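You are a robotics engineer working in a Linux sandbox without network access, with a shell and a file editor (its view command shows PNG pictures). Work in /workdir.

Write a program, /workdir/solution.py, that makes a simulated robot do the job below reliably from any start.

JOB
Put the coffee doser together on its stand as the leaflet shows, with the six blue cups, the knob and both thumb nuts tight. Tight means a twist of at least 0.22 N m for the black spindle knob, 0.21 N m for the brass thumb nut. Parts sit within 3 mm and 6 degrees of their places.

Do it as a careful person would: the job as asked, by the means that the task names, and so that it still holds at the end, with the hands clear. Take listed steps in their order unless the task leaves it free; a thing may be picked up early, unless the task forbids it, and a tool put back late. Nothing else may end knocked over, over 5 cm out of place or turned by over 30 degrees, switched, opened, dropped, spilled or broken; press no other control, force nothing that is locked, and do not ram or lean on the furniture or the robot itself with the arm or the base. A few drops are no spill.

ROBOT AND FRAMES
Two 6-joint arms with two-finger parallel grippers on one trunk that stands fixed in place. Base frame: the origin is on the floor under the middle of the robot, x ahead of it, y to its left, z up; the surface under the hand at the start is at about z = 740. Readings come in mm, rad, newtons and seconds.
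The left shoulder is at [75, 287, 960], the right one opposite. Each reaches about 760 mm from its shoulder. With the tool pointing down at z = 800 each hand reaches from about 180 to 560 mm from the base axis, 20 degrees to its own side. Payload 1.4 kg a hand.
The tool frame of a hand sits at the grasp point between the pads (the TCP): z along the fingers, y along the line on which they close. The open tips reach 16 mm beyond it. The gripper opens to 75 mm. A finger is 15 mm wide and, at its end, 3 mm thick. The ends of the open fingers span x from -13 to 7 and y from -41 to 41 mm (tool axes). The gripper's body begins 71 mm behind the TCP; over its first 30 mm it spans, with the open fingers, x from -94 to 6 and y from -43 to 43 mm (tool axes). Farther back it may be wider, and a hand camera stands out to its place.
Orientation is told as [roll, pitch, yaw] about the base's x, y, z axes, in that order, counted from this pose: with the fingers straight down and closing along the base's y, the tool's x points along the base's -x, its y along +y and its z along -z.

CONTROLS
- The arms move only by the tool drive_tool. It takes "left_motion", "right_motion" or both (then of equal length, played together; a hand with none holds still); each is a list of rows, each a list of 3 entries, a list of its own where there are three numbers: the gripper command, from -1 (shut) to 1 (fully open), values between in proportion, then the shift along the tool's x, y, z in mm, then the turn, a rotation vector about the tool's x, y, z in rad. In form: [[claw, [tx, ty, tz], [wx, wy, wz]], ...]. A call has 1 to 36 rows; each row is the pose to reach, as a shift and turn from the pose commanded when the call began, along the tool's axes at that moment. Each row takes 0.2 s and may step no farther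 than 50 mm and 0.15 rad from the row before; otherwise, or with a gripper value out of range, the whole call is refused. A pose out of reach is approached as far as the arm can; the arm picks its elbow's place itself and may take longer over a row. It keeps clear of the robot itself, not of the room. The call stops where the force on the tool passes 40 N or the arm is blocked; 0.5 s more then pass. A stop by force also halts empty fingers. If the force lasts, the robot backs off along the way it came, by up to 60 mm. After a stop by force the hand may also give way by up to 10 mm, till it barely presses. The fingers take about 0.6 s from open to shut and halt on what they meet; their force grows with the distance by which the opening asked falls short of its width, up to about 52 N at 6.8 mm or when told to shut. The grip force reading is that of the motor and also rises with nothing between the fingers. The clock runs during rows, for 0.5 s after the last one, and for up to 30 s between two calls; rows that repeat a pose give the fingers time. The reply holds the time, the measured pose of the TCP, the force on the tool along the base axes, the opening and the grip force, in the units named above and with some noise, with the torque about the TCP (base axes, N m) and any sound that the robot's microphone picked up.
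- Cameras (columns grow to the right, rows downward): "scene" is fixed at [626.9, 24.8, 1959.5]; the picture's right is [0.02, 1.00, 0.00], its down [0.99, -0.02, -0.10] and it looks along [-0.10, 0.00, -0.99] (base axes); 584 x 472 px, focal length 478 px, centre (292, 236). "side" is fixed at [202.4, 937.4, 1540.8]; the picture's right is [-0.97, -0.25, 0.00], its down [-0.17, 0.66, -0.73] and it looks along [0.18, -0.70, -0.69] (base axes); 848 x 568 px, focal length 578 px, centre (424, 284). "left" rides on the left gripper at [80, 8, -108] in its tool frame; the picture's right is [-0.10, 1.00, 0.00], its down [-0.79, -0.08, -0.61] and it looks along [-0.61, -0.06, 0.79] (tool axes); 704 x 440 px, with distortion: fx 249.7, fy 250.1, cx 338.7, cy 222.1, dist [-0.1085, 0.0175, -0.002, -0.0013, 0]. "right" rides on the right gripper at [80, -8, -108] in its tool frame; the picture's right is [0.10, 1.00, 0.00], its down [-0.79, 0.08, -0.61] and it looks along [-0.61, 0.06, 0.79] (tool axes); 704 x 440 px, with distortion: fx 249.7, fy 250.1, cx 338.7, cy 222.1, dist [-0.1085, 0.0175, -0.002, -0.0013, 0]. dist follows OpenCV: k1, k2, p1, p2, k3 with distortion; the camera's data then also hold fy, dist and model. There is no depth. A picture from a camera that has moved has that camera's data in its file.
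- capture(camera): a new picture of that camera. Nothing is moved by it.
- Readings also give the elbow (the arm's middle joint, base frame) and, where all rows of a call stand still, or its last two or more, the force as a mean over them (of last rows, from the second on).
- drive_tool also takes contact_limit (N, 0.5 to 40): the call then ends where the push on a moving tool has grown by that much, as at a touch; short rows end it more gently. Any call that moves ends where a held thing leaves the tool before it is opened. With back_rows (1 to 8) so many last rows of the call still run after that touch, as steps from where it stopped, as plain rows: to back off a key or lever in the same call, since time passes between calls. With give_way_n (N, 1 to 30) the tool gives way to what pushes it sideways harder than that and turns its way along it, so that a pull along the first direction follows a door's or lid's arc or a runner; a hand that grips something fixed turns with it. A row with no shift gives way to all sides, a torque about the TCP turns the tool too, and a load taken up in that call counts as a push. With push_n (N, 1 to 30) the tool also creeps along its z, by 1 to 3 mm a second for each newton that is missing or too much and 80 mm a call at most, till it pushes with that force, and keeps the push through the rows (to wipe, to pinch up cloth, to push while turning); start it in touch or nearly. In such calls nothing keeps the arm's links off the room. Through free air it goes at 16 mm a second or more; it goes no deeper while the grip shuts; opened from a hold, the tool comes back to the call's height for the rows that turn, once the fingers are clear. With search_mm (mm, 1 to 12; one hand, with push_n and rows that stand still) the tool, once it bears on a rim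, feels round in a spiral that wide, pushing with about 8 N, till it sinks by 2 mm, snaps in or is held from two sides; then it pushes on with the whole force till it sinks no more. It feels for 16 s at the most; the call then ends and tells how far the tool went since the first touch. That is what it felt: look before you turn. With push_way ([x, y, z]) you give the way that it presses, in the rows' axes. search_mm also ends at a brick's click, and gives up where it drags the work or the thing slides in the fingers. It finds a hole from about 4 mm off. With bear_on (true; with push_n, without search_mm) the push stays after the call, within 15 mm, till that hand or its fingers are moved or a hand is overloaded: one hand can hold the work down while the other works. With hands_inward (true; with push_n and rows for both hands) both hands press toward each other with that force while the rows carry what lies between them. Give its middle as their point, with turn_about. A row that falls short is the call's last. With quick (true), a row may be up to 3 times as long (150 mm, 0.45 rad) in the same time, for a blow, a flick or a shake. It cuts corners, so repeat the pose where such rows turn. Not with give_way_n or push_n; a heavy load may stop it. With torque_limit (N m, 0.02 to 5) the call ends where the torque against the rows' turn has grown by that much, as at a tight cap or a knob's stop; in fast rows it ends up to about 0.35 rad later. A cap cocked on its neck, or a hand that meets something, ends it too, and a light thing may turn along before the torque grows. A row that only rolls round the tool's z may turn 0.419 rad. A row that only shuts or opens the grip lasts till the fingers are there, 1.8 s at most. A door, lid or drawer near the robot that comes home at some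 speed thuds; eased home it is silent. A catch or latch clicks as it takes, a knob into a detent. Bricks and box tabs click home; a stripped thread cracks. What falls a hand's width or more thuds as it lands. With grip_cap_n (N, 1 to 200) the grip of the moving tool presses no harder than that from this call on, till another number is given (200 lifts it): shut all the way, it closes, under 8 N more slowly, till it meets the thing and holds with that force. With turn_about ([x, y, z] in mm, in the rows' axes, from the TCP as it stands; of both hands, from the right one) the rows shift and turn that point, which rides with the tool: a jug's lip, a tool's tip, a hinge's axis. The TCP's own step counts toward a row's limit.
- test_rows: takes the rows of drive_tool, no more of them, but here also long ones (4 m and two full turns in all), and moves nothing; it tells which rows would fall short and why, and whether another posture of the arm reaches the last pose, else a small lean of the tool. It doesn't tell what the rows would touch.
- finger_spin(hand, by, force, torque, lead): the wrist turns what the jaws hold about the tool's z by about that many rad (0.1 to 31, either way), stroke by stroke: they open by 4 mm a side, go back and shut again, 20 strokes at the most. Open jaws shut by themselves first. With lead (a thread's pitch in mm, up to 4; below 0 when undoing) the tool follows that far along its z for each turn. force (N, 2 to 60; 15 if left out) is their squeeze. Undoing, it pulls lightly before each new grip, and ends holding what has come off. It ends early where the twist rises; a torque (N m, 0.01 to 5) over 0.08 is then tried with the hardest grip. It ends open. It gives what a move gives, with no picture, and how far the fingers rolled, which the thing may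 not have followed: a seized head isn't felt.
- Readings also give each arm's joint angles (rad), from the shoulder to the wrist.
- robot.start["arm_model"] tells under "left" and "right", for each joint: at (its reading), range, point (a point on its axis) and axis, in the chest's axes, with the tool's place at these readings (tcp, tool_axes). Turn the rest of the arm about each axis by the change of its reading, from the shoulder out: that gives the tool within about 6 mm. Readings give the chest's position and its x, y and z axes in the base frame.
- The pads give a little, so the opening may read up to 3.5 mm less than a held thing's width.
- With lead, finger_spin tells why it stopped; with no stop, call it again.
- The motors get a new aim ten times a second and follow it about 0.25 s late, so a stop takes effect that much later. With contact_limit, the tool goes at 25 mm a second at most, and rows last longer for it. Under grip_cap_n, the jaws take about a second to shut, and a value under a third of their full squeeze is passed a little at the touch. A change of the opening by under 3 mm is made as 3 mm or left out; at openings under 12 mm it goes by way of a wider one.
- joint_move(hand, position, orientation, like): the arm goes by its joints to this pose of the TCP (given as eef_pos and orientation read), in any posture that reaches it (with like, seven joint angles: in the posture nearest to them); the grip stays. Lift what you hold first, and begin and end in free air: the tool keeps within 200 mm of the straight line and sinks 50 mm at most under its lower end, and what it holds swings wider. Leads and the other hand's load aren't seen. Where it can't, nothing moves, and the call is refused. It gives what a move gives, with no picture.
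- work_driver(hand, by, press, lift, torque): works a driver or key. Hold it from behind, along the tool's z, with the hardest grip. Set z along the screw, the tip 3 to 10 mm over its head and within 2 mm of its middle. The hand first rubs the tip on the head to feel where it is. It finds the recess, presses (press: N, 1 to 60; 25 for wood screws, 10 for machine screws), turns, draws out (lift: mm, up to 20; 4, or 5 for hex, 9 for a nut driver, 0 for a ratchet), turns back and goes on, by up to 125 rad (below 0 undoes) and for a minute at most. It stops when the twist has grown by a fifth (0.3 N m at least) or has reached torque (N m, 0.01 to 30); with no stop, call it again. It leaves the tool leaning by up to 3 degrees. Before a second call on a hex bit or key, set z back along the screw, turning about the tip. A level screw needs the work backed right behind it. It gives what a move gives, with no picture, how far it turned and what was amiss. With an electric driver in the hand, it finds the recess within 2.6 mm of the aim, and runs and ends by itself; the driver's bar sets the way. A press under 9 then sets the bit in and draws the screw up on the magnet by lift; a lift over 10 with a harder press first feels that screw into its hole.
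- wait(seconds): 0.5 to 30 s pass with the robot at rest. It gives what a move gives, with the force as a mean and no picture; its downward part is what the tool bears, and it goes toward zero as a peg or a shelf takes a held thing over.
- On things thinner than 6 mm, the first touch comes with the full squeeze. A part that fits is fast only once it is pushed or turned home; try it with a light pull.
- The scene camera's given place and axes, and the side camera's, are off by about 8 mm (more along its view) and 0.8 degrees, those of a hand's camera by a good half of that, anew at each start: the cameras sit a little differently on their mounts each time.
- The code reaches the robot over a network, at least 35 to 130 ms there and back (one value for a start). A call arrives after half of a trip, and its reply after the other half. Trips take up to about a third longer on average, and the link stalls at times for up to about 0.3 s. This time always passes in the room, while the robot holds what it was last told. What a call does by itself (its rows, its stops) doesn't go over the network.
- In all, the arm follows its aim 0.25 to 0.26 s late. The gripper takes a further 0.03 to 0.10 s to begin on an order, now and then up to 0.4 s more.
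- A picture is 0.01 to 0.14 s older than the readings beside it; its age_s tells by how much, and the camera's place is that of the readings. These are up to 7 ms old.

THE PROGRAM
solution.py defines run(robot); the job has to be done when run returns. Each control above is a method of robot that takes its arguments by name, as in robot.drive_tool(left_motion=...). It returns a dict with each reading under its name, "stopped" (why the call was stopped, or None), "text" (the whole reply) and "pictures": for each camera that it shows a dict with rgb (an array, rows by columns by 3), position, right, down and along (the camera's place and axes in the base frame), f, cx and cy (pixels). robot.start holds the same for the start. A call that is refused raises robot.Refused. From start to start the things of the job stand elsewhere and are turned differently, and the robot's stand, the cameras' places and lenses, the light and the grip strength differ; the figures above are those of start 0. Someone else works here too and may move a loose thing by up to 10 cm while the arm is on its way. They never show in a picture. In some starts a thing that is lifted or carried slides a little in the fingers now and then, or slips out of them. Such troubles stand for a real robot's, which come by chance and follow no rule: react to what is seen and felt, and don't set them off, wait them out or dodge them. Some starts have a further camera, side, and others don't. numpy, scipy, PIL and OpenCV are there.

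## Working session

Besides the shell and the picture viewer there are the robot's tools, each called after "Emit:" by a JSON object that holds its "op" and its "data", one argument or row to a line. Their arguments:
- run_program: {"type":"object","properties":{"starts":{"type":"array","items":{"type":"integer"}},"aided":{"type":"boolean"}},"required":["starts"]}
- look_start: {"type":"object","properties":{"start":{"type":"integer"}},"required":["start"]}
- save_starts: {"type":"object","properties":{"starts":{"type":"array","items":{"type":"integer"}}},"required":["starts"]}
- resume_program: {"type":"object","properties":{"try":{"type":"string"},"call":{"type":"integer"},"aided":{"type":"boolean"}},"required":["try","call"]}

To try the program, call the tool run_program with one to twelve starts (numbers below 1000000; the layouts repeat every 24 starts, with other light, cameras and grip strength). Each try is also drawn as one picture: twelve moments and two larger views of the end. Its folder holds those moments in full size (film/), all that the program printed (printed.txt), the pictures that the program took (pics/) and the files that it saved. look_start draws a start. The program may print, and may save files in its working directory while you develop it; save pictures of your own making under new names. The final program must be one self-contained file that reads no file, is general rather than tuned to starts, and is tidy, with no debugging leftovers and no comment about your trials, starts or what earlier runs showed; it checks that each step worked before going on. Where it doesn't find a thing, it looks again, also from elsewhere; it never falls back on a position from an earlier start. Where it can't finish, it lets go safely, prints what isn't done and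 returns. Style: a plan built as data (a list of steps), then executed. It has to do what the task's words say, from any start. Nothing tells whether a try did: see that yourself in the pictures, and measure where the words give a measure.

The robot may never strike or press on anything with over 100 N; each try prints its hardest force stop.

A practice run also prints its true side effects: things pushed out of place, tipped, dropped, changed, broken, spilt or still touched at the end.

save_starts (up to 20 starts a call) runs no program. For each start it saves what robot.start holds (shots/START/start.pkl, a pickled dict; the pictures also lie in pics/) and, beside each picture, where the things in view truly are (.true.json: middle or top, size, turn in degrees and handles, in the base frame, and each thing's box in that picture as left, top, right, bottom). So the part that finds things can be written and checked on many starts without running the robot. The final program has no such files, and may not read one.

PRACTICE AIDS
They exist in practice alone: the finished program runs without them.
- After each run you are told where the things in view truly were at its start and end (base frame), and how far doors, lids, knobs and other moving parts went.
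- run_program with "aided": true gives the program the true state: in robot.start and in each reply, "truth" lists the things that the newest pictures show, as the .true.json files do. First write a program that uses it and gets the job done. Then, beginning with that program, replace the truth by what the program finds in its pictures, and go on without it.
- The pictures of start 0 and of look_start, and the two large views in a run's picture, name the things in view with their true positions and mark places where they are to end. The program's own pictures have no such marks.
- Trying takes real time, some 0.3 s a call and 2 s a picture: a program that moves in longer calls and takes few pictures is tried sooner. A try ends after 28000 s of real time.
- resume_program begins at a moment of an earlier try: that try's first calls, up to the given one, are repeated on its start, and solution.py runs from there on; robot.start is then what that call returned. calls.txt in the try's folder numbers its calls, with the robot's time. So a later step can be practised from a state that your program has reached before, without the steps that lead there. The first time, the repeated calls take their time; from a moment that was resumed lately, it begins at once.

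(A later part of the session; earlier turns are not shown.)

View /workdir/tmp/a.png

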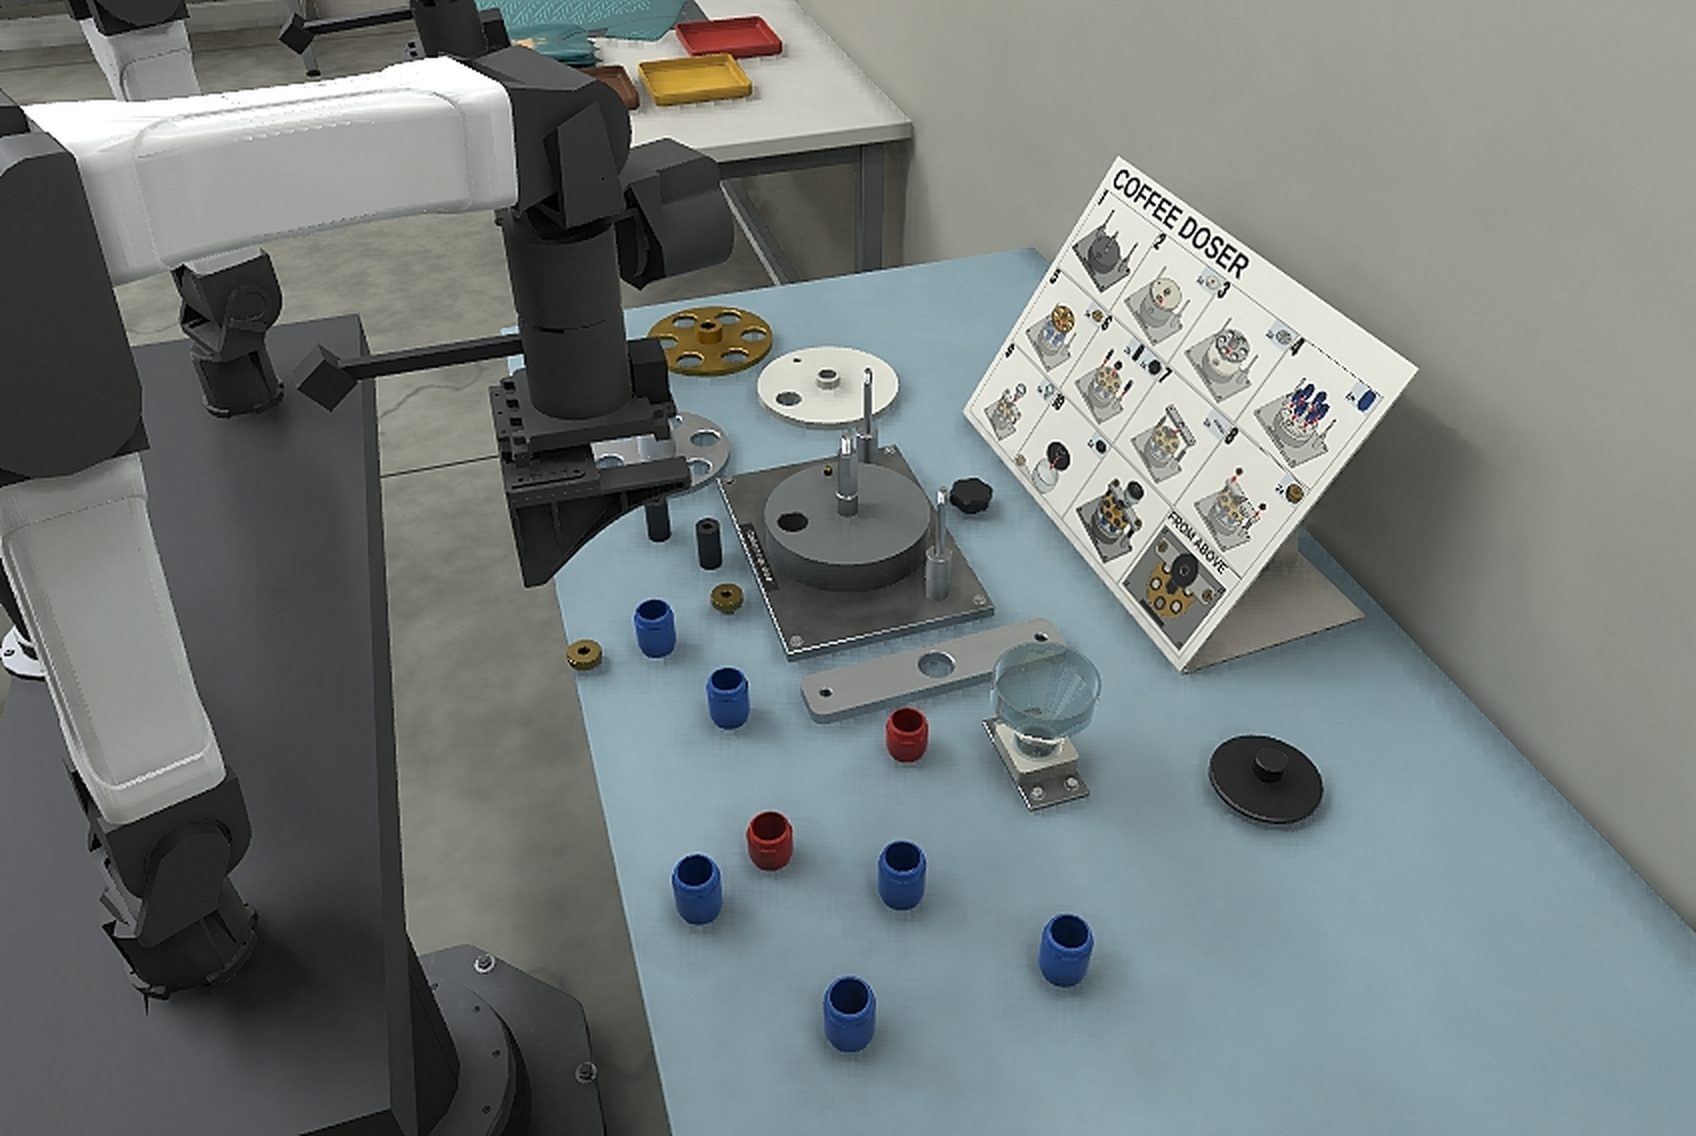

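```bash
cd /workdir; wc -l src/*.py; cat src/a_geometry.py src/b_solids.py src/c_parts.py
```

```text
  158 src/a_geometry.py
  143 src/b_solids.py
  144 src/c_parts.py
  333 src/d_vision.py
  225 src/e_arm.py
  210 src/f_bench.py
  245 src/g_planner.py
   77 src/h_skills.py
  235 src/i_handling.py
  113 src/j_screwing.py
   90 src/k_plan.py
 1973 total
"""Puts the coffee doser together on its stand.

Parts are found by matching edge and colour models to the pictures.  Each arm is calibrated against the stand with
its own camera.  PLAN lists the leaflet's steps; `run` carries them out one by one and checks each of them.
Lengths are in mm and angles in rad.  A pose is a 4 x 4 matrix; a twist is a shift and a rotation vector.
"""
from collections import namedtuple
from functools import lru_cache
from itertools import product

import cv2
import numpy as np
from scipy.spatial import ConvexHull
from scipy.spatial.transform import Rotation

TABLE = 740.0
DEG = np.pi / 180
UP = np.array([0.0, 0.0, 1.0])


# ---------------------------------------------------------------- poses

def norm(v):
    return np.sqrt(np.einsum('...i,...i', v, v))


def unit(v):
    return np.asarray(v, float) / (norm(v)[..., None] + 1e-12)


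def wrap(angle, period=2 * np.pi):
    return (angle + period / 2) % period - period / 2


def shift(x=0.0, y=0.0, z=0.0):
    T = np.tile(np.eye(4), np.broadcast(x, y, z).shape + (1, 1))
    T[..., 0, 3], T[..., 1, 3], T[..., 2, 3] = x, y, z
    return T


def turn(axis, angle):
    """A turn about the x, y or z axis (0, 1 or 2)."""
    T = np.tile(np.eye(4), np.shape(angle) + (1, 1))
    i, j = (axis + 1) % 3, (axis + 2) % 3
    T[..., i, i] = T[..., j, j] = np.cos(angle)
    T[..., j, i] = np.sin(angle)
    T[..., i, j] = -np.sin(angle)
    return T


def upright(x, y, z, yaw=0.0):
    return shift(x, y, z) @ turn(2, yaw)


def frame(position, axes):
    T = shift(*position)
    T[:3, :3] = axes
    return T


def inv(T):
    return np.linalg.inv(T)


def apply(T, points):
    return np.asarray(points, float) @ np.swapaxes(T[..., :3, :3], -1, -2) + T[..., None, :3, 3]


def origin(T):
    return T[..., :3, 3]


def yaw_of(T):
    return np.arctan2(T[..., 1, 0] - T[..., 0, 1], T[..., 0, 0] + T[..., 1, 1])


def tilt_of(T):
    return np.arccos(np.clip(T[..., 2, 2], -1, 1))


def twisted(T, twist):
    """The pose shifted, and turned about its own origin, along the outer axes."""
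    twist = np.asarray(twist, float)
    R = Rotation.from_rotvec(twist[..., 3:].reshape(-1, 3)).as_matrix().reshape(twist.shape[:-1] + (3, 3))
    out = np.tile(np.eye(4), np.broadcast_shapes(T.shape[:-2], twist.shape[:-1]) + (1, 1))
    out[..., :3, :3], out[..., :3, 3] = R @ T[..., :3, :3], origin(T) + twist[..., :3]
    return out


def between(A, B):
    """The twist that takes pose A to pose B."""
    R = B[..., :3, :3] @ np.swapaxes(A[..., :3, :3], -1, -2)
    w = Rotation.from_matrix(R.reshape(-1, 3, 3)).as_rotvec().reshape(R.shape[:-2] + (3,))
    return np.concatenate([origin(B) - origin(A), w], -1)


def spread(*sigmas):
    return np.diag(np.square(np.array(sigmas, float)) + 1e-12)


# ---------------------------------------------------------------- kinematics

SIDE = {'left': 1.0, 'right': -1.0}
DOWN = np.diag([-1.0, 1.0, -1.0, 1.0])
JOINT_LOW = np.array([-2.583, -1.535, 0.30, -1.535, 0.035, -2.059])
JOINT_HIGH = np.array([3.019, 2.059, 3.054, 1.535, 3.106, 2.059])
UPPER_ARM, FOREARM, FOREARM_BEND, WRIST = 264.0, np.hypot(245, 60), np.arctan2(60, 245), 74.0
TOOL = DOWN @ shift(44, 0, 166.3)


def shoulder(side):
    return np.array([60.0, 300.0 * side, 960.0])


def chain(side, q):
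    """The tool's pose, and a point on and the direction of each joint's axis."""
    q, quarter = np.moveaxis(np.asarray(q, float), -1, 0), np.pi / 2
    T1 = shift(*shoulder(side)) @ turn(2, -side * q[0])
    T2 = T1 @ shift(x=20) @ turn(1, q[1])
    T3 = T2 @ shift(z=UPPER_ARM) @ turn(1, q[2] - quarter)
    T4 = T3 @ shift(245, 0, 60) @ turn(1, q[3] - quarter)
    T5 = T4 @ shift(z=-WRIST) @ turn(0, side * (q[4] - quarter))
    T6 = T5 @ turn(2, side * q[5])
    points = np.stack([origin(T) for T in (T1, T2, T3, T4, T5, T6)], -2)
    axes = [-side * T1[..., :3, 2], T2[..., :3, 1], T3[..., :3, 1], T4[..., :3, 1], side * T5[..., :3, 0],
            side * T6[..., :3, 2]]
    return T6 @ TOOL, points, np.stack(axes, -2)


def jacobian(side, q, point):
    _, points, axes = chain(side, q)
    return np.swapaxes(np.concatenate([np.cross(axes, point[..., None, :] - points), axes], -1), -1, -2)


def solve_joints(side, T):
    """Joint angles for a tool pose; where it is too far away, the elbow's angle comes out below its range."""
    T = T @ inv(TOOL)
    x, y, z = np.moveaxis(origin(T) - shoulder(side), -1, 0)
    azimuth = np.arctan2(y, x)
    M = turn(2, -azimuth) @ T
    pitch = np.arctan2(M[..., 0, 2], M[..., 2, 2])
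    r, z = np.hypot(x, y) - 20 + WRIST * np.sin(pitch), z + WRIST * np.cos(pitch)
    c = np.clip((r * r + z * z - UPPER_ARM ** 2 - FOREARM ** 2) / (2 * UPPER_ARM * FOREARM), -1, 1)
    q2 = np.arctan2(r, z) - np.arctan2(FOREARM * np.sqrt(1 - c * c), UPPER_ARM + FOREARM * c)
    q3 = np.arccos(c) + FOREARM_BEND
    q5 = np.pi / 2 - side * np.arcsin(np.clip(M[..., 1, 2], -1, 1))
    q6 = side * np.arctan2(M[..., 1, 0], M[..., 1, 1])
    return np.stack([-side * azimuth, q2, q3, pitch - q2 - q3 + np.pi, q5, q6], -1)


def joint_margin(q):
    """How far the joints are from their limits, and the elbow from being straight."""
    return np.minimum(np.minimum(q - JOINT_LOW, JOINT_HIGH - q).min(-1), 0.6 * (q[..., 2] - 0.42))


def pointing(yaw, lean):
    """The tool's axes when it faces along `yaw` with the fingers leaning outward from straight down."""
    return turn(2, yaw) @ turn(1, -np.asarray(lean, float)) @ DOWN


# ---------------------------------------------------------------- solids

def segment(a, b, step):
    a, b = np.asarray(a, float), np.asarray(b, float)
    n = max(2, int(norm(b - a) / step + 0.37))
    return a + (np.arange(n)[:, None] + 0.5) / n * (b - a), np.tile(unit(b - a), (n, 1))


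def ring(radius, n=6, start=0.0):
    a = start + np.arange(n) * 2 * np.pi / n
    return radius * np.c_[np.cos(a), np.sin(a)]


def box(x0, x1, y0, y1):
    return [(x0, y0), (x1, y0), (x1, y1), (x0, y1)]


def rounded(x, y, radius):
    """The outline of a box that reaches so far each way, with round corners."""
    corners = box(radius - x, x - radius, radius - y, y - radius)
    return [corner + ring(radius, 8)[(2 * k + i) % 8] for k, corner in enumerate(corners) for i in (4, 5, 6)]


def clip_rays(distance, rate, near=0.0, far=1.0):
    """The stretch of each ray that lies behind all of some planes."""
    rate = np.where(np.abs(rate) < 1e-9, 1e-9, rate)
    t = -distance / rate
    return (np.maximum(near, np.where(rate < 0, t, -np.inf).max(1)),
            np.minimum(far, np.where(rate > 0, t, np.inf).min(1)))


class Round:
    """A cylinder or cone along z with through holes.  `show` names the edges that show: bottom, top, sides."""

    def __init__(self, z0, z1, r0, r1=None, at=(0, 0), holes=(), show='bts'):
        self.z0, self.z1, self.r0, self.r1 = z0, z1, r0, r0 if r1 is None else r1
        self.at, self.holes, self.show = np.array(at, float), holes, show
        self.slope = (self.r1 - r0) / (z1 - z0)
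        self.reach = norm(self.at) + max(r0, self.r1)

    def radius(self, z):
        return self.r0 + self.slope * (z - self.z0)

    def edges(self, eye, step):
        out = []
        for key, z in (('b', self.z0), ('t', self.z1)):
            if key in self.show:
                u = ring(1, max(12, int(2 * np.pi * self.radius(z) / step + 0.37)))
                out.append((np.c_[self.at + self.radius(z) * u, np.full(len(u), z)], np.c_[-u[:, 1], u[:, 0], 0 * u[:, 0]]))
        d = eye[:2] - self.at
        k = self.radius(eye[2]) / (norm(d) + 1e-9)
        if 's' in self.show and abs(k) < 1:
            for a in np.arctan2(d[1], d[0]) + np.arccos(k) * np.array([1, -1]):
                u = np.array([np.cos(a), np.sin(a)])
                out.append(segment([*(self.at + self.r0 * u), self.z0], [*(self.at + self.r1 * u), self.z1], step))
        return out + [e for hole in self.holes for e in hole.edges(eye, step)]

    def sideways(self, P):
        return norm(P[..., :2] - self.at) - self.radius(np.clip(P[..., 2], self.z0, self.z1))

    def distance(self, P):
        side, high = self.sideways(P), np.maximum(self.z0 - P[..., 2], P[..., 2] - self.z1)
        return np.hypot(np.maximum(side, 0), np.maximum(high, 0)) + np.minimum(np.maximum(side, high), 0)

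    def stretch(self, P, D, near, far, skin):
        r, dr = self.radius(P[:, 2]) - skin, self.slope * D[:, 2]
        p, d = P[:, :2] - self.at, D[:, :2]
        a = np.maximum((d * d).sum(1) - dr * dr, 1e-6)
        b, c = (p * d).sum(1) - r * dr, (p * p).sum(1) - r * r
        root = np.sqrt(np.maximum(b * b - a * c, 0))
        return np.maximum(near, (-b - root) / a), np.minimum(far, (-b + root) / a)

    def blocks(self, P, D, skin=0.3):
        """Which of the rays from P to P + D pass through the solid."""
        near, far = clip_rays(np.c_[self.z0 - P[:, 2], P[:, 2] - self.z1] + skin, np.c_[-D[:, 2], D[:, 2]])
        near, far = self.stretch(P, D, near, far, skin)
        hit = near < far
        i = np.flatnonzero(hit)
        for hole in self.holes if len(i) else ():
            enters, leaves = (hole.sideways(P[i] + t[i, None] * D[i]) < skin for t in (near, far))
            hit[i[enters & leaves]] = False
        return hit


class Prism(Round):
    """A convex outline, counter-clockwise, raised along z.  With 'o' in `show`, only its outermost sides show."""

    def __init__(self, z0, z1, corners, holes=(), show='bts'):
        self.z0, self.z1, self.corners, self.holes, self.show = z0, z1, np.array(corners, float), holes, show
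        along = unit(np.roll(self.corners, -1, 0) - self.corners)
        self.normals = np.c_[along[:, 1], -along[:, 0]]
        self.offsets = (self.normals * self.corners).sum(1)
        self.reach = norm(self.corners).max()

    def edges(self, eye, step):
        out, facing = [], self.normals @ eye[:2] > self.offsets
        for a, b, outermost in zip(self.corners, np.roll(self.corners, -1, 0), facing != np.roll(facing, 1)):
            out += [segment([*a, z], [*b, z], step) for key, z in (('b', self.z0), ('t', self.z1)) if key in self.show]
            if 's' in self.show or ('o' in self.show and outermost):
                out.append(segment([*a, self.z0], [*a, self.z1], step))
        return out + [e for hole in self.holes for e in hole.edges(eye, step)]

    def sideways(self, P):
        return (P[..., :2] @ self.normals.T - self.offsets).max(-1)

    def stretch(self, P, D, near, far, skin):
        return clip_rays(P[:, :2] @ self.normals.T - self.offsets + skin, D[:, :2] @ self.normals.T, near, far)


class Hull:
    """The convex hull of some points."""

    def __init__(self, points):
        hull = ConvexHull(np.array(points, float))
        self.planes, self.facets = hull.equations, hull.points[hull.simplices]

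    def blocks(self, P, D, skin=-0.5):
        near, far = clip_rays(P @ self.planes[:, :3].T + self.planes[:, 3] + skin, D @ self.planes[:, :3].T)
        return near < far

    def surface(self, step):
        points = []
        for a, b, c in self.facets:
            n = int(max(norm(b - a), norm(c - a), norm(c - b)) / step * 1.5) + 1
            points += [a + (i * (b - a) + j * (c - a)) / n for i in range(n + 1) for j in range(n + 1 - i)]
        points = np.vstack([self.facets.reshape(-1, 3), points])
        return points[np.unique(np.round(points / step), axis=0, return_index=True)[1]]


def hidden(solids, P, eye):
    hit = np.zeros(len(P), bool)
    for solid in solids:
        hit |= solid.blocks(P, eye - P)
    return hit


def outline(solids, eye, step):
    """Points on the edges that are seen from `eye`, and the edges' directions there."""
    P, T = (np.vstack(a) for a in zip(*[e for solid in solids for e in solid.edges(eye, step)]))
    seen = ~hidden(solids, P, eye)
    return P[seen], T[seen]


# ---------------------------------------------------------------- the things on the table

# period: the turn after which it looks the same (0 if round).  count: how many there are.
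Kind = namedtuple('Kind', 'solids colour period count')
POSTS = [(52.0, 97.0), (52.0, -97.0)]
POCKETS = ring(52.0)
HEXAGON = ring(1.0, start=30 * DEG)

KINDS = {
    'stand': Kind([
        Prism(0, 11.6, box(-94.5, 94.5, -129.6, 129.6)),
        Prism(11.0, 12.0, box(-91.5, -79.5, -49.8, 49.8), show='t'),
        Round(11.6, 45.0, 75.9, holes=[Round(0, 45.0, 13.6, at=(-52.4, 0), show='t')]),
        Round(45.0, 51.7, 3.8, at=(0, 60.0), show='ts'),
        Round(45.0, 65.3, 9.6, show='ts'),
        Prism(65.3, 111.2, 9.3 * HEXAGON, show='ts'),
        Round(111.2, 129.2, 4.8, show='ts'),
        *[Round(11.6, 57.6, 10.8, at=post) for post in POSTS],
        *[Round(57.6, 128.0, 3.9, at=post, show='ts') for post in POSTS]], 'grey', 2 * np.pi, 1),
    'trunk': Kind([
        Prism(792.0, 895.0, box(-200.0, 164.0, -445.0, 445.0)),
        *[Round(895.0, 1020.0, 60.0, at=at) for at in ((60, 300), (0, 0), (60, -300))]], 'black', 2 * np.pi, 0),
    'leaflet': Kind([Prism(-210.0, 210.0, [(0, 0), (152.0, 0), (151.0, 265.0), (0, 5.0)])], 'white', 2 * np.pi, 1),
    'plate': Kind([
        Round(0, 9.8, 78.0, holes=[Round(0, 9.8, 13.6, at=(-52.4, 0), show='bt'),
                                   Round(0, 9.8, 4.1, at=(0, 60.0), show='t')]),
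        Round(9.8, 22.0, 13.0, holes=[Round(0, 22.0, 9.7, show='t')])], 'white', 2 * np.pi, 1),
    'disc': Kind([
        Round(0, 6.7, 74.0, holes=[Round(0, 6.7, 15.2, at=pocket, show='bt') for pocket in POCKETS]),
        Round(6.7, 24.0, 15.7, holes=[Prism(0, 24.0, 9.7 * HEXAGON, show='t')])], 'gold', np.pi / 3, 1),
    'rotor': Kind([
        Round(0, 7.7, 74.0, holes=[Round(0, 7.7, 15.3, at=pocket, show='bt') for pocket in POCKETS]),
        Round(7.7, 36.0, 18.9, holes=[Prism(0, 36.0, 9.7 * HEXAGON, show='t')])], 'grey', np.pi / 3, 1),
    'bridge': Kind([
        Prism(0, 12.0, rounded(114.0, 23.1, 7.3), show='bto',
              holes=[Round(0, 12.0, 14.9, show='bt'), Round(0, 12.0, 4.4, at=(97.0, 0), show='t'),
                     Round(0, 12.0, 4.4, at=(-97.0, 0), show='t')])], 'grey', np.pi, 1),
    'lid': Kind([
        Round(0, 7.0, 35.0, show='bs'),
        Round(7.0, 10.0, 41.5),
        Round(10.0, 18.3, 6.0, show=''),
        Round(18.3, 31.0, 11.2)], 'black', 0, 1),
    'holder': Kind([
        Prism(0, 3.0, box(-24.0, 24.0, -46.0, 46.0), show='t'),
        Prism(3.0, 19.0, box(-24.5, 24.5, -24.5, 24.5), holes=[Round(0, 19.0, 15.0, show='t')], show='bt')],
        'grey', np.pi, 1),
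    'cup': Kind([
        Round(0, 8.0, 14.3, show='bs'),
        Round(8.0, 36.0, 16.4),
        Round(36.0, 44.0, 14.3, holes=[Round(0, 44.0, 11.8, show='t')], show='ts')], 'blue', 0, 6),
    'red cup': Kind([
        Round(0, 8.0, 14.3, show='bs'),
        Round(8.0, 24.0, 16.4),
        Round(24.0, 32.0, 14.3, holes=[Round(0, 32.0, 11.8, show='t')], show='ts')], 'red', 0, 2),
    'knob': Kind([
        Round(0, 7.7, 11.4, show='bs'),
        Round(7.7, 9.5, 18.7, 20.3, show='b'),
        Round(9.5, 20.0, 20.3, show='s'),
        Round(20.0, 21.9, 20.3, 18.7, show='t')], 'black', 0, 1),
    'nut': Kind([
        Round(0, 5.6, 9.0, show='bs'),
        Round(5.6, 15.0, 13.8, holes=[Round(0, 15.0, 4.1, show='t')])], 'gold', 0, 2),
    'spacer': Kind([Round(0, 45.0, 10.6, holes=[Round(0, 45.0, 4.2, show='t')])], 'black', 0, 2),
    'hopper': Kind([
        Round(0, 13.0, 13.5, show='bs'),
        Round(13.0, 31.0, 18.6, show='bs'),
        Round(31.0, 63.4, 18.6, 40.2, show='s'),
        Round(63.4, 84.0, 40.2)], 'clear', 0, 1),
}
TOPPLED = {'cup': 90 * DEG, 'spacer': 90 * DEG, 'hopper': 67.2 * DEG}      # how far a tall part tilts when it falls over


@lru_cache
def skin(name):
    """Points on all the edges of such a thing."""
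    return np.vstack([points for solid in KINDS[name].solids for points, _ in solid.edges(UP * 1e4, 6.0)])


def toppled(name):
    """The pose of such a part that lies on its side over the table's origin."""
    T = turn(1, TOPPLED[name])
    points = apply(T, skin(name))
    return shift(-points[:, 0].mean(), 0, TABLE - points[:, 2].min()) @ T


class Thing:
    """Something on the table.  Its state is fixed, loose, held or placed."""

    def __init__(self, name, pose):
        self.name, self.kind, self.pose = name, KINDS[name], pose
        self.source, self.score = pose, -1.0        # where it was last picked up; how well the scene camera showed it
        self.state = 'fixed' if name in ('stand', 'trunk', 'leaflet', 'holder') else 'loose'
        self.solids = self.kind.solids
        self.low, self.high = min(s.z0 for s in self.solids), max(s.z1 for s in self.solids)
        self.reach, self.waist = max((s.reach, s.z0) for s in self.solids)
        self.size = np.hypot(self.reach, (self.high - self.low) / 2)

    def middle(self):
        return apply(self.pose, [[0, 0, (self.low + self.high) / 2]])[0]

    def turn_like(self, pose):
        """Turns a thing about its own axis, as far as that leaves it looking the same, to match the pose."""
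        angle = yaw_of(inv(self.pose) @ pose)
        self.pose = self.pose @ turn(2, angle - wrap(angle, self.kind.period) if self.kind.period else angle)

    def local(self, points):
        return apply(inv(self.pose), points)

    def distance(self, points):
        P = self.local(points)
        return np.min([solid.distance(P) for solid in self.solids], 0)

    def hides(self, points, eye):
        to_middle = self.middle() - eye
        near = norm(np.cross(unit(points - eye), to_middle)) < self.size
        hit = np.zeros(len(points), bool)
        if near.any() and self.kind.colour != 'clear':
            hit[near] = hidden(self.solids, self.local(points[near]), self.local([eye])[0])
        return hit


# ---------------------------------------------------------------- the gripper, in its tool frame

# A finger's corners as x, distance from its inner face, and z.
TIP, KNEE, HEEL = (6.37, 1.91, 13.02), (7.23, 6.25, -14.65), (7.88, 20.58, -50.61)
PAD_BACK, PAD_FRONT, BLADE = (4.71, 0, 14.89), (-7.86, 0, 14.4), (-44.28, 0, -39.81)
FINGER = [Hull([TIP, KNEE, PAD_BACK, PAD_FRONT, (-7.9, 2, 13), (7.2, 0, -14.65), (-27.4, 0, -14.65), (-27.4, 5, -14.65)]),
          Hull([KNEE, HEEL, BLADE, (7.2, 0, -14.65), (-27.4, 0, -14.65), (-27.4, 5, -14.65), (-44.3, 10, -39.8)]
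               + [(x, y, -71) for x in (7.9, -60) for y in (0, 20.6)])]
BODY = [Hull(list(product((-94, 8), (-45, 45), (-101, -66)))), Hull(list(product((-80, -8), (-36, 36), (-175, -101))))]
CAMERA_CASE = Hull(list(product((-12, 12), (-12, 12), (-26, -1))))
CAMERA = np.array([[-0.0972, -0.7869, -0.6094, 80], [0.9953, -0.0771, -0.0592, 8], [-0.0004, -0.6123, 0.7906, -108],
                   [0, 0, 0, 1]])


def finger_frames(gap):
    return [shift(y=side * gap / 2) @ np.diag([1, side, 1, 1]) for side in (1.0, -1.0)]


def nominal_mount(side):
    T = np.diag([1, side, 1, 1]) @ CAMERA @ np.diag([side, 1, 1, 1])
    return frame(origin(T), Rotation.from_matrix(T[:3, :3]).as_matrix())
```

```bash
cd /workdir; cat src/d_vision.py
```

```text
# ---------------------------------------------------------------- pictures

def ramp(value, start, end):
    return np.clip((value - start) / (end - start), 0, 1)


class View:
    """A picture with its lens, its pose and whatever of the robot's hand stands in its way."""

    def __init__(self, picture):
        self.rgb = np.asarray(picture['rgb'], np.float32)
        self.height, self.width = self.rgb.shape[:2]
        self.focus = np.array([picture['f'], picture.get('fy', picture['f'])], float)
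        self.centre = np.array([picture['cx'], picture['cy']], float)
        self.lens = np.array(picture.get('dist', np.zeros(5)), float)
        axes = np.array([picture['right'], picture['down'], picture['along']], float).T
        self.pose = frame(picture['position'], Rotation.from_matrix(axes).as_matrix())
        self.smooth = cv2.GaussianBlur(self.rgb, (0, 0), 0.7)
        self.gx = cv2.Sobel(self.smooth, cv2.CV_32F, 1, 0, scale=1 / 8)
        self.gy = cv2.Sobel(self.smooth, cv2.CV_32F, 0, 1, scale=1 / 8)
        self.noise = max(float(np.median(np.sqrt((self.gx[::3, ::3] ** 2).mean(2)))), 0.25)
        self.mount = self.gap = self.table_colour = self.edge_maps = self.colour_maps = None

    def project(self, P):
        """Pixels of points in the camera's frame."""
        z = np.maximum(P[..., 2], 1e-3)
        x, y = np.clip(P[..., 0] / z, -2.6, 2.6), np.clip(P[..., 1] / z, -2.6, 2.6)
        k1, k2, p1, p2, k3 = self.lens
        r2 = x * x + y * y
        k = 1 + r2 * (k1 + r2 * (k2 + r2 * k3))
        u, v = x * k + 2 * p1 * x * y + p2 * (r2 + 2 * x * x), y * k + p1 * (r2 + 2 * y * y) + 2 * p2 * x * y
        return np.stack([u, v], -1) * self.focus + self.centre

    def pixels(self, points):
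        return self.project(apply(inv(self.pose), points))

    def inside(self, uv, border=4):
        return ((uv > border) & (uv < np.array([self.width, self.height]) - border)).all(-1)

    def normals(self, points, directions):
        t = unit(self.pixels(points + 0.05 * directions) - self.pixels(points))
        return np.stack([-t[..., 1], t[..., 0]], -1)

    def sees(self, points, things=()):
        """Which points lie in the picture and behind neither the hand nor one of the things."""
        seen, eye = self.inside(self.pixels(points)), origin(self.pose)
        if self.mount is not None:
            P, lens = apply(self.mount @ inv(self.pose), points), origin(self.mount)
            seen &= (P[:, 2] - lens[2]) > 0.62 * (lens[0] - P[:, 0])
            for finger in finger_frames(self.gap):
                seen[seen] = ~hidden(FINGER, apply(inv(finger), P[seen]), apply(inv(finger), [lens])[0])
        for thing in things:
            seen[seen] = ~thing.hides(points[seen], eye)
        return seen

    def sight(self, points, things):
        """The pixels of a block of points, and which of them are seen; with `things` None, nothing hides them."""
        uv = self.pixels(points)
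        return uv, self.inside(uv) if things is None else self.sees(points.reshape(-1, 3), things).reshape(uv.shape[:-1])

    def sample(self, image, uv):
        uv = np.atleast_3d(uv).astype(np.float32)
        return cv2.remap(image, uv[..., 0], uv[..., 1], cv2.INTER_LINEAR, borderMode=cv2.BORDER_REPLICATE)

    def match(self, uv, normals, blur):
        """How far along its normal each point lies from the nearest clear edge, and how sure that is."""
        offsets = np.arange(-np.ceil(2.5 * blur), np.ceil(2.5 * blur) + 0.1, 0.5)
        nx, ny = normals[:, None, :1], normals[:, None, 1:]
        at, tangent = uv[:, None] + offsets[:, None] * normals[:, None], np.concatenate([-ny, nx], -1)
        gx, gy = (np.mean([self.sample(g, at + s * tangent) for s in (-1.3, 0, 1.3)], 0) for g in (self.gx, self.gy))
        across, along = (np.sqrt((g ** 2).mean(2)) for g in (gx * nx + gy * ny, gy * nx - gx * ny))
        before, here, after = across[:, :-2], across[:, 1:-1], across[:, 2:]
        where = offsets[1:-1] + np.clip((before - after) / np.minimum(4 * (before - 2 * here + after), -1e-9), -0.25, 0.25)
        strength = np.maximum(across - along, 0)[:, 1:-1]
        weight = (here >= before) * (here > after) * (strength / (strength + 6 * self.noise)) ** 2
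        weight = weight * np.exp(-0.5 * (where / blur) ** 2)
        total = weight.sum(1)
        return (weight * where).sum(1) / (total + 1e-9), total / (total + 0.12)

    def edge_score(self, uv, normals):
        """How much more edge than usual runs across each normal."""
        if self.edge_maps is None:
            maps = []
            for c, s in ring(1, 16)[:8].tolist():
                across, along = (np.sqrt((g ** 2).mean(2)) for g in (self.gx * c + self.gy * s, self.gy * c - self.gx * s))
                strength = np.maximum(across - along, 0)
                strength = cv2.GaussianBlur(strength / (strength + 5 * self.noise), (0, 0), 1.0)
                maps.append(strength - cv2.blur(strength, (15, 15)))
            self.edge_maps = np.array(maps) * 4
        way = np.round(np.arctan2(normals[..., 1], normals[..., 0]) * 8 / np.pi).astype(int) % 8
        return self.edge_maps[(way, *self.index(uv))]

    def index(self, uv):
        uv = (uv + 0.5).astype(int)
        return np.clip(uv[..., 1], 0, self.height - 1), np.clip(uv[..., 0], 0, self.width - 1)

    def measure_table(self, things):
        points = np.array(list(product(range(280, 700, 12), range(-560, 560, 12), [TABLE])))
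        return np.median(self.smooth[self.index(self.pixels(points[self.sees(points, things)]))], 0)

    def colour_score(self, colour, uv):
        """How much each pixel looks like that colour; all are told by their difference from the table's."""
        if self.colour_maps is None:
            r, g, b = np.moveaxis(np.log((self.smooth + 6) / (self.table_colour + 6)), 2, 0)
            light, blue, green = (r + g + b) / 3, b - r, g - (r + b) / 2
            plain = ramp(blue, -0.55, -0.4) * ramp(blue, 0.25, 0.1)
            glare = ramp(self.smooth.min(2), 205, 235) * ramp(light, 0.08, 0.16)
            grey = np.maximum(plain * ramp(blue, -0.05, -0.12), glare)
            table = ramp(blue, -0.16, -0.08) * ramp(blue, 0.25, 0.12) * ramp(light, -0.9, -0.6) * (1 - glare)
            self.colour_maps = dict(
                blue=ramp(blue, 0.1, 0.3), gold=ramp(blue, -0.3, -0.55) * ramp(green, -0.08, 0.02),
                red=ramp(blue, -0.25, -0.5) * ramp(green, -0.08, -0.2), black=plain * ramp(light, -0.25, -0.55),
                white=grey * ramp(light, -0.15, 0.15), grey=grey * ramp(light, -1.0, -0.6), table=table,
                clear=table * ramp(light, -0.55, -0.4), light=light)
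        return self.colour_maps[colour][self.index(uv)]


# ---------------------------------------------------------------- fitting models to a picture

def visible_edges(view, thing, things):
    """Points and directions, in the thing's own frame, of those of its edges that the picture should show.

    They are thinned where they crowd in the picture.  With `things` None, nothing hides them."""
    eye = origin(view.pose)
    distance = norm(thing.middle() - eye) - (thing.reach if thing.name == 'bridge' else 0)
    P, T = outline(thing.solids, thing.local([eye])[0], max(1.2, 3 * distance / view.focus[0]))
    points = apply(thing.pose, P)
    kept = np.unique(np.round(view.pixels(points) / 2.5) @ [1, 1e5], return_index=True)[1]
    if things is not None:
        kept = kept[view.sees(points[kept], [other for other in things if other is not thing])]
    kept.sort()
    return P[kept], T[kept]


def adjust(view, things, doubts, camera_doubt, blurs=(3, 2, 1.5, 1, 1), others=()):
    """Moves the camera and the things, each as far as its covariance allows, so that their edges meet the picture's.

    Things with no covariance in `doubts` stay, a held thing goes with the camera, and `others` only hide things.
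    Returns how surely each point on each thing's edges was found, and what the picture tells of the camera's pose.
    """
    free = [thing for thing in things if thing in doubts]
    prior = [np.linalg.inv(c) for c in [camera_doubt] + [doubts[thing] for thing in free]]
    moved, support = np.zeros(6 * len(prior)), {}
    H = np.zeros((len(moved), len(moved)))
    for i, blur in enumerate(blurs):
        if i in (0, len(blurs) - 2):
            edges = {thing: visible_edges(view, thing, [*things, *others]) for thing in things}
        H, b = np.zeros_like(H), np.zeros_like(moved)
        for k, weight in enumerate(prior):
            H[6 * k:6 * k + 6, 6 * k:6 * k + 6], b[6 * k:6 * k + 6] = weight, -weight @ moved[6 * k:6 * k + 6]
        for thing, (P, T) in edges.items():
            if len(P) < 8:
                continue
            W = apply(thing.pose, P)
            uv, normals = view.pixels(W), view.normals(W, T @ thing.pose[:3, :3].T)
            offset, sure = view.match(uv, normals, blur)
            support[thing] = sure
            g = np.stack([((view.pixels(W + step) - uv) * normals).sum(1) / 0.01 for step in 0.01 * np.eye(3)], 1)
            J = np.zeros((len(P), len(moved)))
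            if thing.state != 'held':
                J[:, :6] = -np.c_[g, np.cross(W - origin(view.pose), g)]
            if thing in doubts:
                k = 6 + 6 * free.index(thing)
                J[:, k:k + 6] = np.c_[g, np.cross(W - origin(thing.pose), g)]
            H += 0.4 * (J.T * sure) @ J
            b += 0.4 * (J.T * sure) @ offset
        step = np.linalg.solve(H, b) * (1.4 if blur > 1.5 else 1.0)
        moved += step
        for k, thing in enumerate(free):
            thing.pose = twisted(thing.pose, step[6 + 6 * k:12 + 6 * k])
        before, view.pose = view.pose, twisted(view.pose, step[:6])
        for thing in things:
            if thing.state == 'held':
                thing.pose = view.pose @ inv(before) @ thing.pose
    return support, np.linalg.inv(np.linalg.inv(H)[:6, :6]) - prior[0]


def share(support, things):
    """The share of these things' edges that was found."""
    sure = np.concatenate([support.get(thing, []) for thing in things])
    return sure.mean() if len(sure) else 0.0


def lock_on(view, things, pivot, doubt, others=()):
    """Searches the twists about the pivot, within a wide covariance, for the move that brings the things' edges
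    onto the picture's."""
    edges = [(thing, *visible_edges(view, thing, [*things, *others])) for thing in things]
    if sum(len(P) for _, P, _ in edges) < 8:
        return np.eye(4)
    W = np.vstack([apply(thing.pose, P) for thing, P, _ in edges])
    T = np.vstack([T @ thing.pose[:3, :3].T for thing, _, T in edges])
    W, T = W[::len(W) // 300 + 1], T[::len(W) // 300 + 1]
    normals, random = view.normals(W, T), np.random.default_rng(0)
    scatter, best = np.linalg.cholesky(doubt), np.zeros((1, 6))
    for count, scale in ((5000, 1.1), (60, 0.35), (60, 0.2), (40, 0.1), (40, 0.05)):
        tries = np.vstack([best, (best[:, None] + scale * random.normal(size=(len(best), count, 6)) @ scatter.T).reshape(-1, 6)])
        uv = view.pixels(apply(twisted(pivot, tries) @ inv(pivot), W))
        best = tries[np.argsort(-(view.edge_score(uv, normals) * view.inside(uv)).sum(1))[:25]]
    return twisted(pivot, best[0]) @ inv(pivot)


def find_mount(view, mount):
    """Where the hand's camera sits, from the outline of the open fingers in its picture."""
    lines = [segment(a, b, 1.8) for a, b in ((TIP, KNEE), (KNEE, HEEL), (PAD_FRONT, PAD_BACK), (BLADE, PAD_FRONT))]
    P, T = (np.vstack(a) for a in zip(*lines))
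    fingers = finger_frames(view.gap)
    W, T = np.vstack([apply(f, P) for f in fingers]), np.vstack([T @ f[:3, :3].T for f in fingers])
    view.pose = mount
    normals = view.normals(W, T)
    inward = np.repeat([view.pixels(apply(f, [(-5, 7, -30)]))[0] for f in fingers], len(P), 0) - view.pixels(W)
    inward = normals * np.sign((inward * normals).sum(1, keepdims=True))
    shifts = np.array(list(product(np.arange(-12, 12.1, 1.5), repeat=3)))
    uv, light = view.pixels(W - shifts[:, None]), np.log(view.smooth.mean(2) + 14)
    contrast = np.clip(view.sample(light, uv - 2 * inward) - view.sample(light, uv + 2 * inward), -0.3, 0.5).mean(1)
    view.pose = shift(*shifts[contrast.argmax()]) @ mount
    prior = np.linalg.inv(spread(4, 4, 4, 0.007, 0.007, 0.007))
    for blur in (3, 2, 2, 1.5, 1, 1, 1):
        uv = view.pixels(W)
        offset, sure = view.match(uv, normals, blur)
        moved = view.project(apply(inv(twisted(view.pose, 1e-4 * np.eye(6))), W))
        J = ((moved - uv) * normals).sum(2) / 1e-4
        step = np.linalg.solve((J * sure) @ J.T + prior, (J * sure) @ offset + prior @ between(view.pose, mount))
        view.pose = twisted(view.pose, step)
    return view.pose


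# ---------------------------------------------------------------- searching for things

def template(view, thing):
    """The thing's edges, and points inside and just outside its silhouette, along the outer axes."""
    eye, middle = origin(view.pose), thing.middle()
    pixel = norm(middle - eye) / view.focus[0]
    P, T = outline(thing.solids, thing.local([eye])[0], max(2.5 * pixel, thing.size / 7))
    u = unit(np.cross(middle - eye, [0.6, 0.8, 0.01]))
    v = unit(np.cross(middle - eye, u))
    grid = np.linspace(-1, 1, 21) * (1.15 * thing.size + 4 * pixel)
    plane = (middle + grid[:, None, None] * u + grid[:, None] * v).reshape(-1, 3)
    covered = hidden(thing.solids, thing.local(2 * plane - eye), thing.local([eye])[0]).reshape(21, 21).astype(np.uint8)
    grown = [cv2.dilate(covered, np.ones((n, n), np.uint8)).ravel() > 0 for n in (3, 5)]
    inner, outer = plane[covered.ravel() > 0], plane[grown[1] & ~grown[0]]
    return apply(thing.pose, P), T @ thing.pose[:3, :3].T, inner[::len(inner) // 50 + 1], outer[::len(outer) // 40 + 1]


def seen_mean(values, seen):
    return (values * seen).sum(1) / np.maximum(seen.sum(1), 0.4 * seen.shape[1] + 1)


def likeness(view, thing, shifts, things=None):
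    """How well the picture shows the thing at each of these shifts from its pose; hidden points don't count."""
    edges, directions, inner, outer = template(view, thing)
    (edges_at, edges_seen), (inner_at, inner_seen), (outer_at, outer_seen) = (
        view.sight(points + shifts[:, None], things) for points in (edges, inner, outer))
    colour, table = view.colour_score(thing.kind.colour, inner_at), view.colour_score('table', outer_at)
    if thing.kind.colour == 'clear':
        around = (view.colour_score('light', outer_at) * table).sum(1) / (table.sum(1) + 1e-6)
        colour = 1.6 * colour * ramp(around[:, None] - view.colour_score('light', inner_at), 0.03, 0.12)
    edge = view.edge_score(edges_at, view.normals(edges, directions))
    return seen_mean(edge, edges_seen) + seen_mean(colour, inner_seen) * (0.6 + 0.4 * seen_mean(table, outer_seen))


def collides(thing, things):
    points = apply(thing.pose, outline(thing.solids, UP * 1e4, 8.0)[0])
    return any(norm(other.middle() - thing.middle()) < other.size + thing.size and other.distance(points).min() < -5
               for other in things) or any(other.name == thing.name and norm(other.middle() - thing.middle()) < 15
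                                           for other in things)


def search(view, name, rest, spots, yaws, things, count=1):
    """The best places for such a thing among the spots on the table, as (score, thing), best first.

    `rest` is its pose at the table's origin, and `things` are those that are known to be there."""
    probe, found = Thing(name, rest), []
    spots = np.c_[spots, np.zeros(len(spots))]
    spots = spots[view.inside(view.pixels(spots + probe.middle()), -20)]
    if len(spots) == 0:
        return []
    hints = spots[:, None] + apply(rest, outline(probe.solids, UP * 1e4, probe.size / 2)[0][::4] * [0.7, 0.7, 1])
    spots = spots[view.colour_score(probe.kind.colour, view.pixels(hints)).mean(1) > 0.3]
    cell = norm(spots.mean(0) + probe.middle() - origin(view.pose)) / 6 if len(spots) else 1
    cells = np.unique(np.round(spots / cell), axis=0, return_inverse=True)[1].ravel()
    for k, yaw in product(np.unique(cells), yaws):
        group = spots[cells == k]
        probe.pose = upright(*group.mean(0), yaw) @ rest
        scores = likeness(view, probe, group - group.mean(0))
        found += [(scores[i], group[i], yaw) for i in np.argsort(-scores)[:40]]
    tried, results = [], []
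    for _, spot, yaw in sorted(found, key=lambda f: -f[0]):
        if len(tried) == 2 * count + 5:
            break
        probe = Thing(name, upright(*spot, yaw) @ rest)
        if all(norm(spot - other) > 0.6 * min(probe.size, 40) for other in tried) and not collides(probe, things):
            tried.append(spot)
            results.append((polish(view, probe, things, len(yaws) == 1), probe))
    return apart(results, things)[:count]


def search_near(view, thing, things):
    """Searches close to where the thing is thought to be, and at all headings if it has fallen over."""
    x, y, _ = thing.middle()
    yaws = np.arange(0, 360, 6) * DEG if tilt_of(thing.pose) > 30 * DEG else [0.0]
    return search(view, thing.name, shift(-x, -y) @ thing.pose, (x, y) + grid(-27, 27, -27, 27, 3), yaws, things)


def apart(found, things):
    """Those (score, thing) that overlap neither a known thing nor a better one, best first."""
    best = []
    for score, probe in sorted(found, key=lambda f: -f[0]):
        if not collides(probe, things + [other for _, other in best]):
            best.append((score, probe))
    return best


def polish(view, thing, things, spin):
    """Fits a thing that lies on the table to the picture, after trying all of its turns if `spin`; gives its score."""
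    if spin and thing.name in ('plate', 'rotor', 'disc'):
        poses, scores = thing.pose @ turn(2, np.arange(0, thing.kind.period, 5 * DEG)), []
        adjust(view, [thing], {thing: ON_TABLE}, STILL, (2, 1.5), things)
        poses[:, :3, 3] = origin(thing.pose)
        for thing.pose in poses:
            scores.append(likeness(view, thing, np.zeros((1, 3)))[0])
        thing.pose = poses[np.argmax(scores)]
    adjust(view, [thing], {thing: ON_TABLE}, STILL, (2, 1.5, 1, 1), things)
    return likeness(view, thing, np.zeros((1, 3)), things)[0]


def grid(x0, x1, y0, y1, step):
    return np.array(list(product(np.arange(x0, x1 + 0.1, step), np.arange(y0, y1 + 0.1, step))))


STILL = spread(0, 0, 0, 0, 0, 0)
ON_TABLE = spread(4, 4, 0, 0, 0, 0.08)
```

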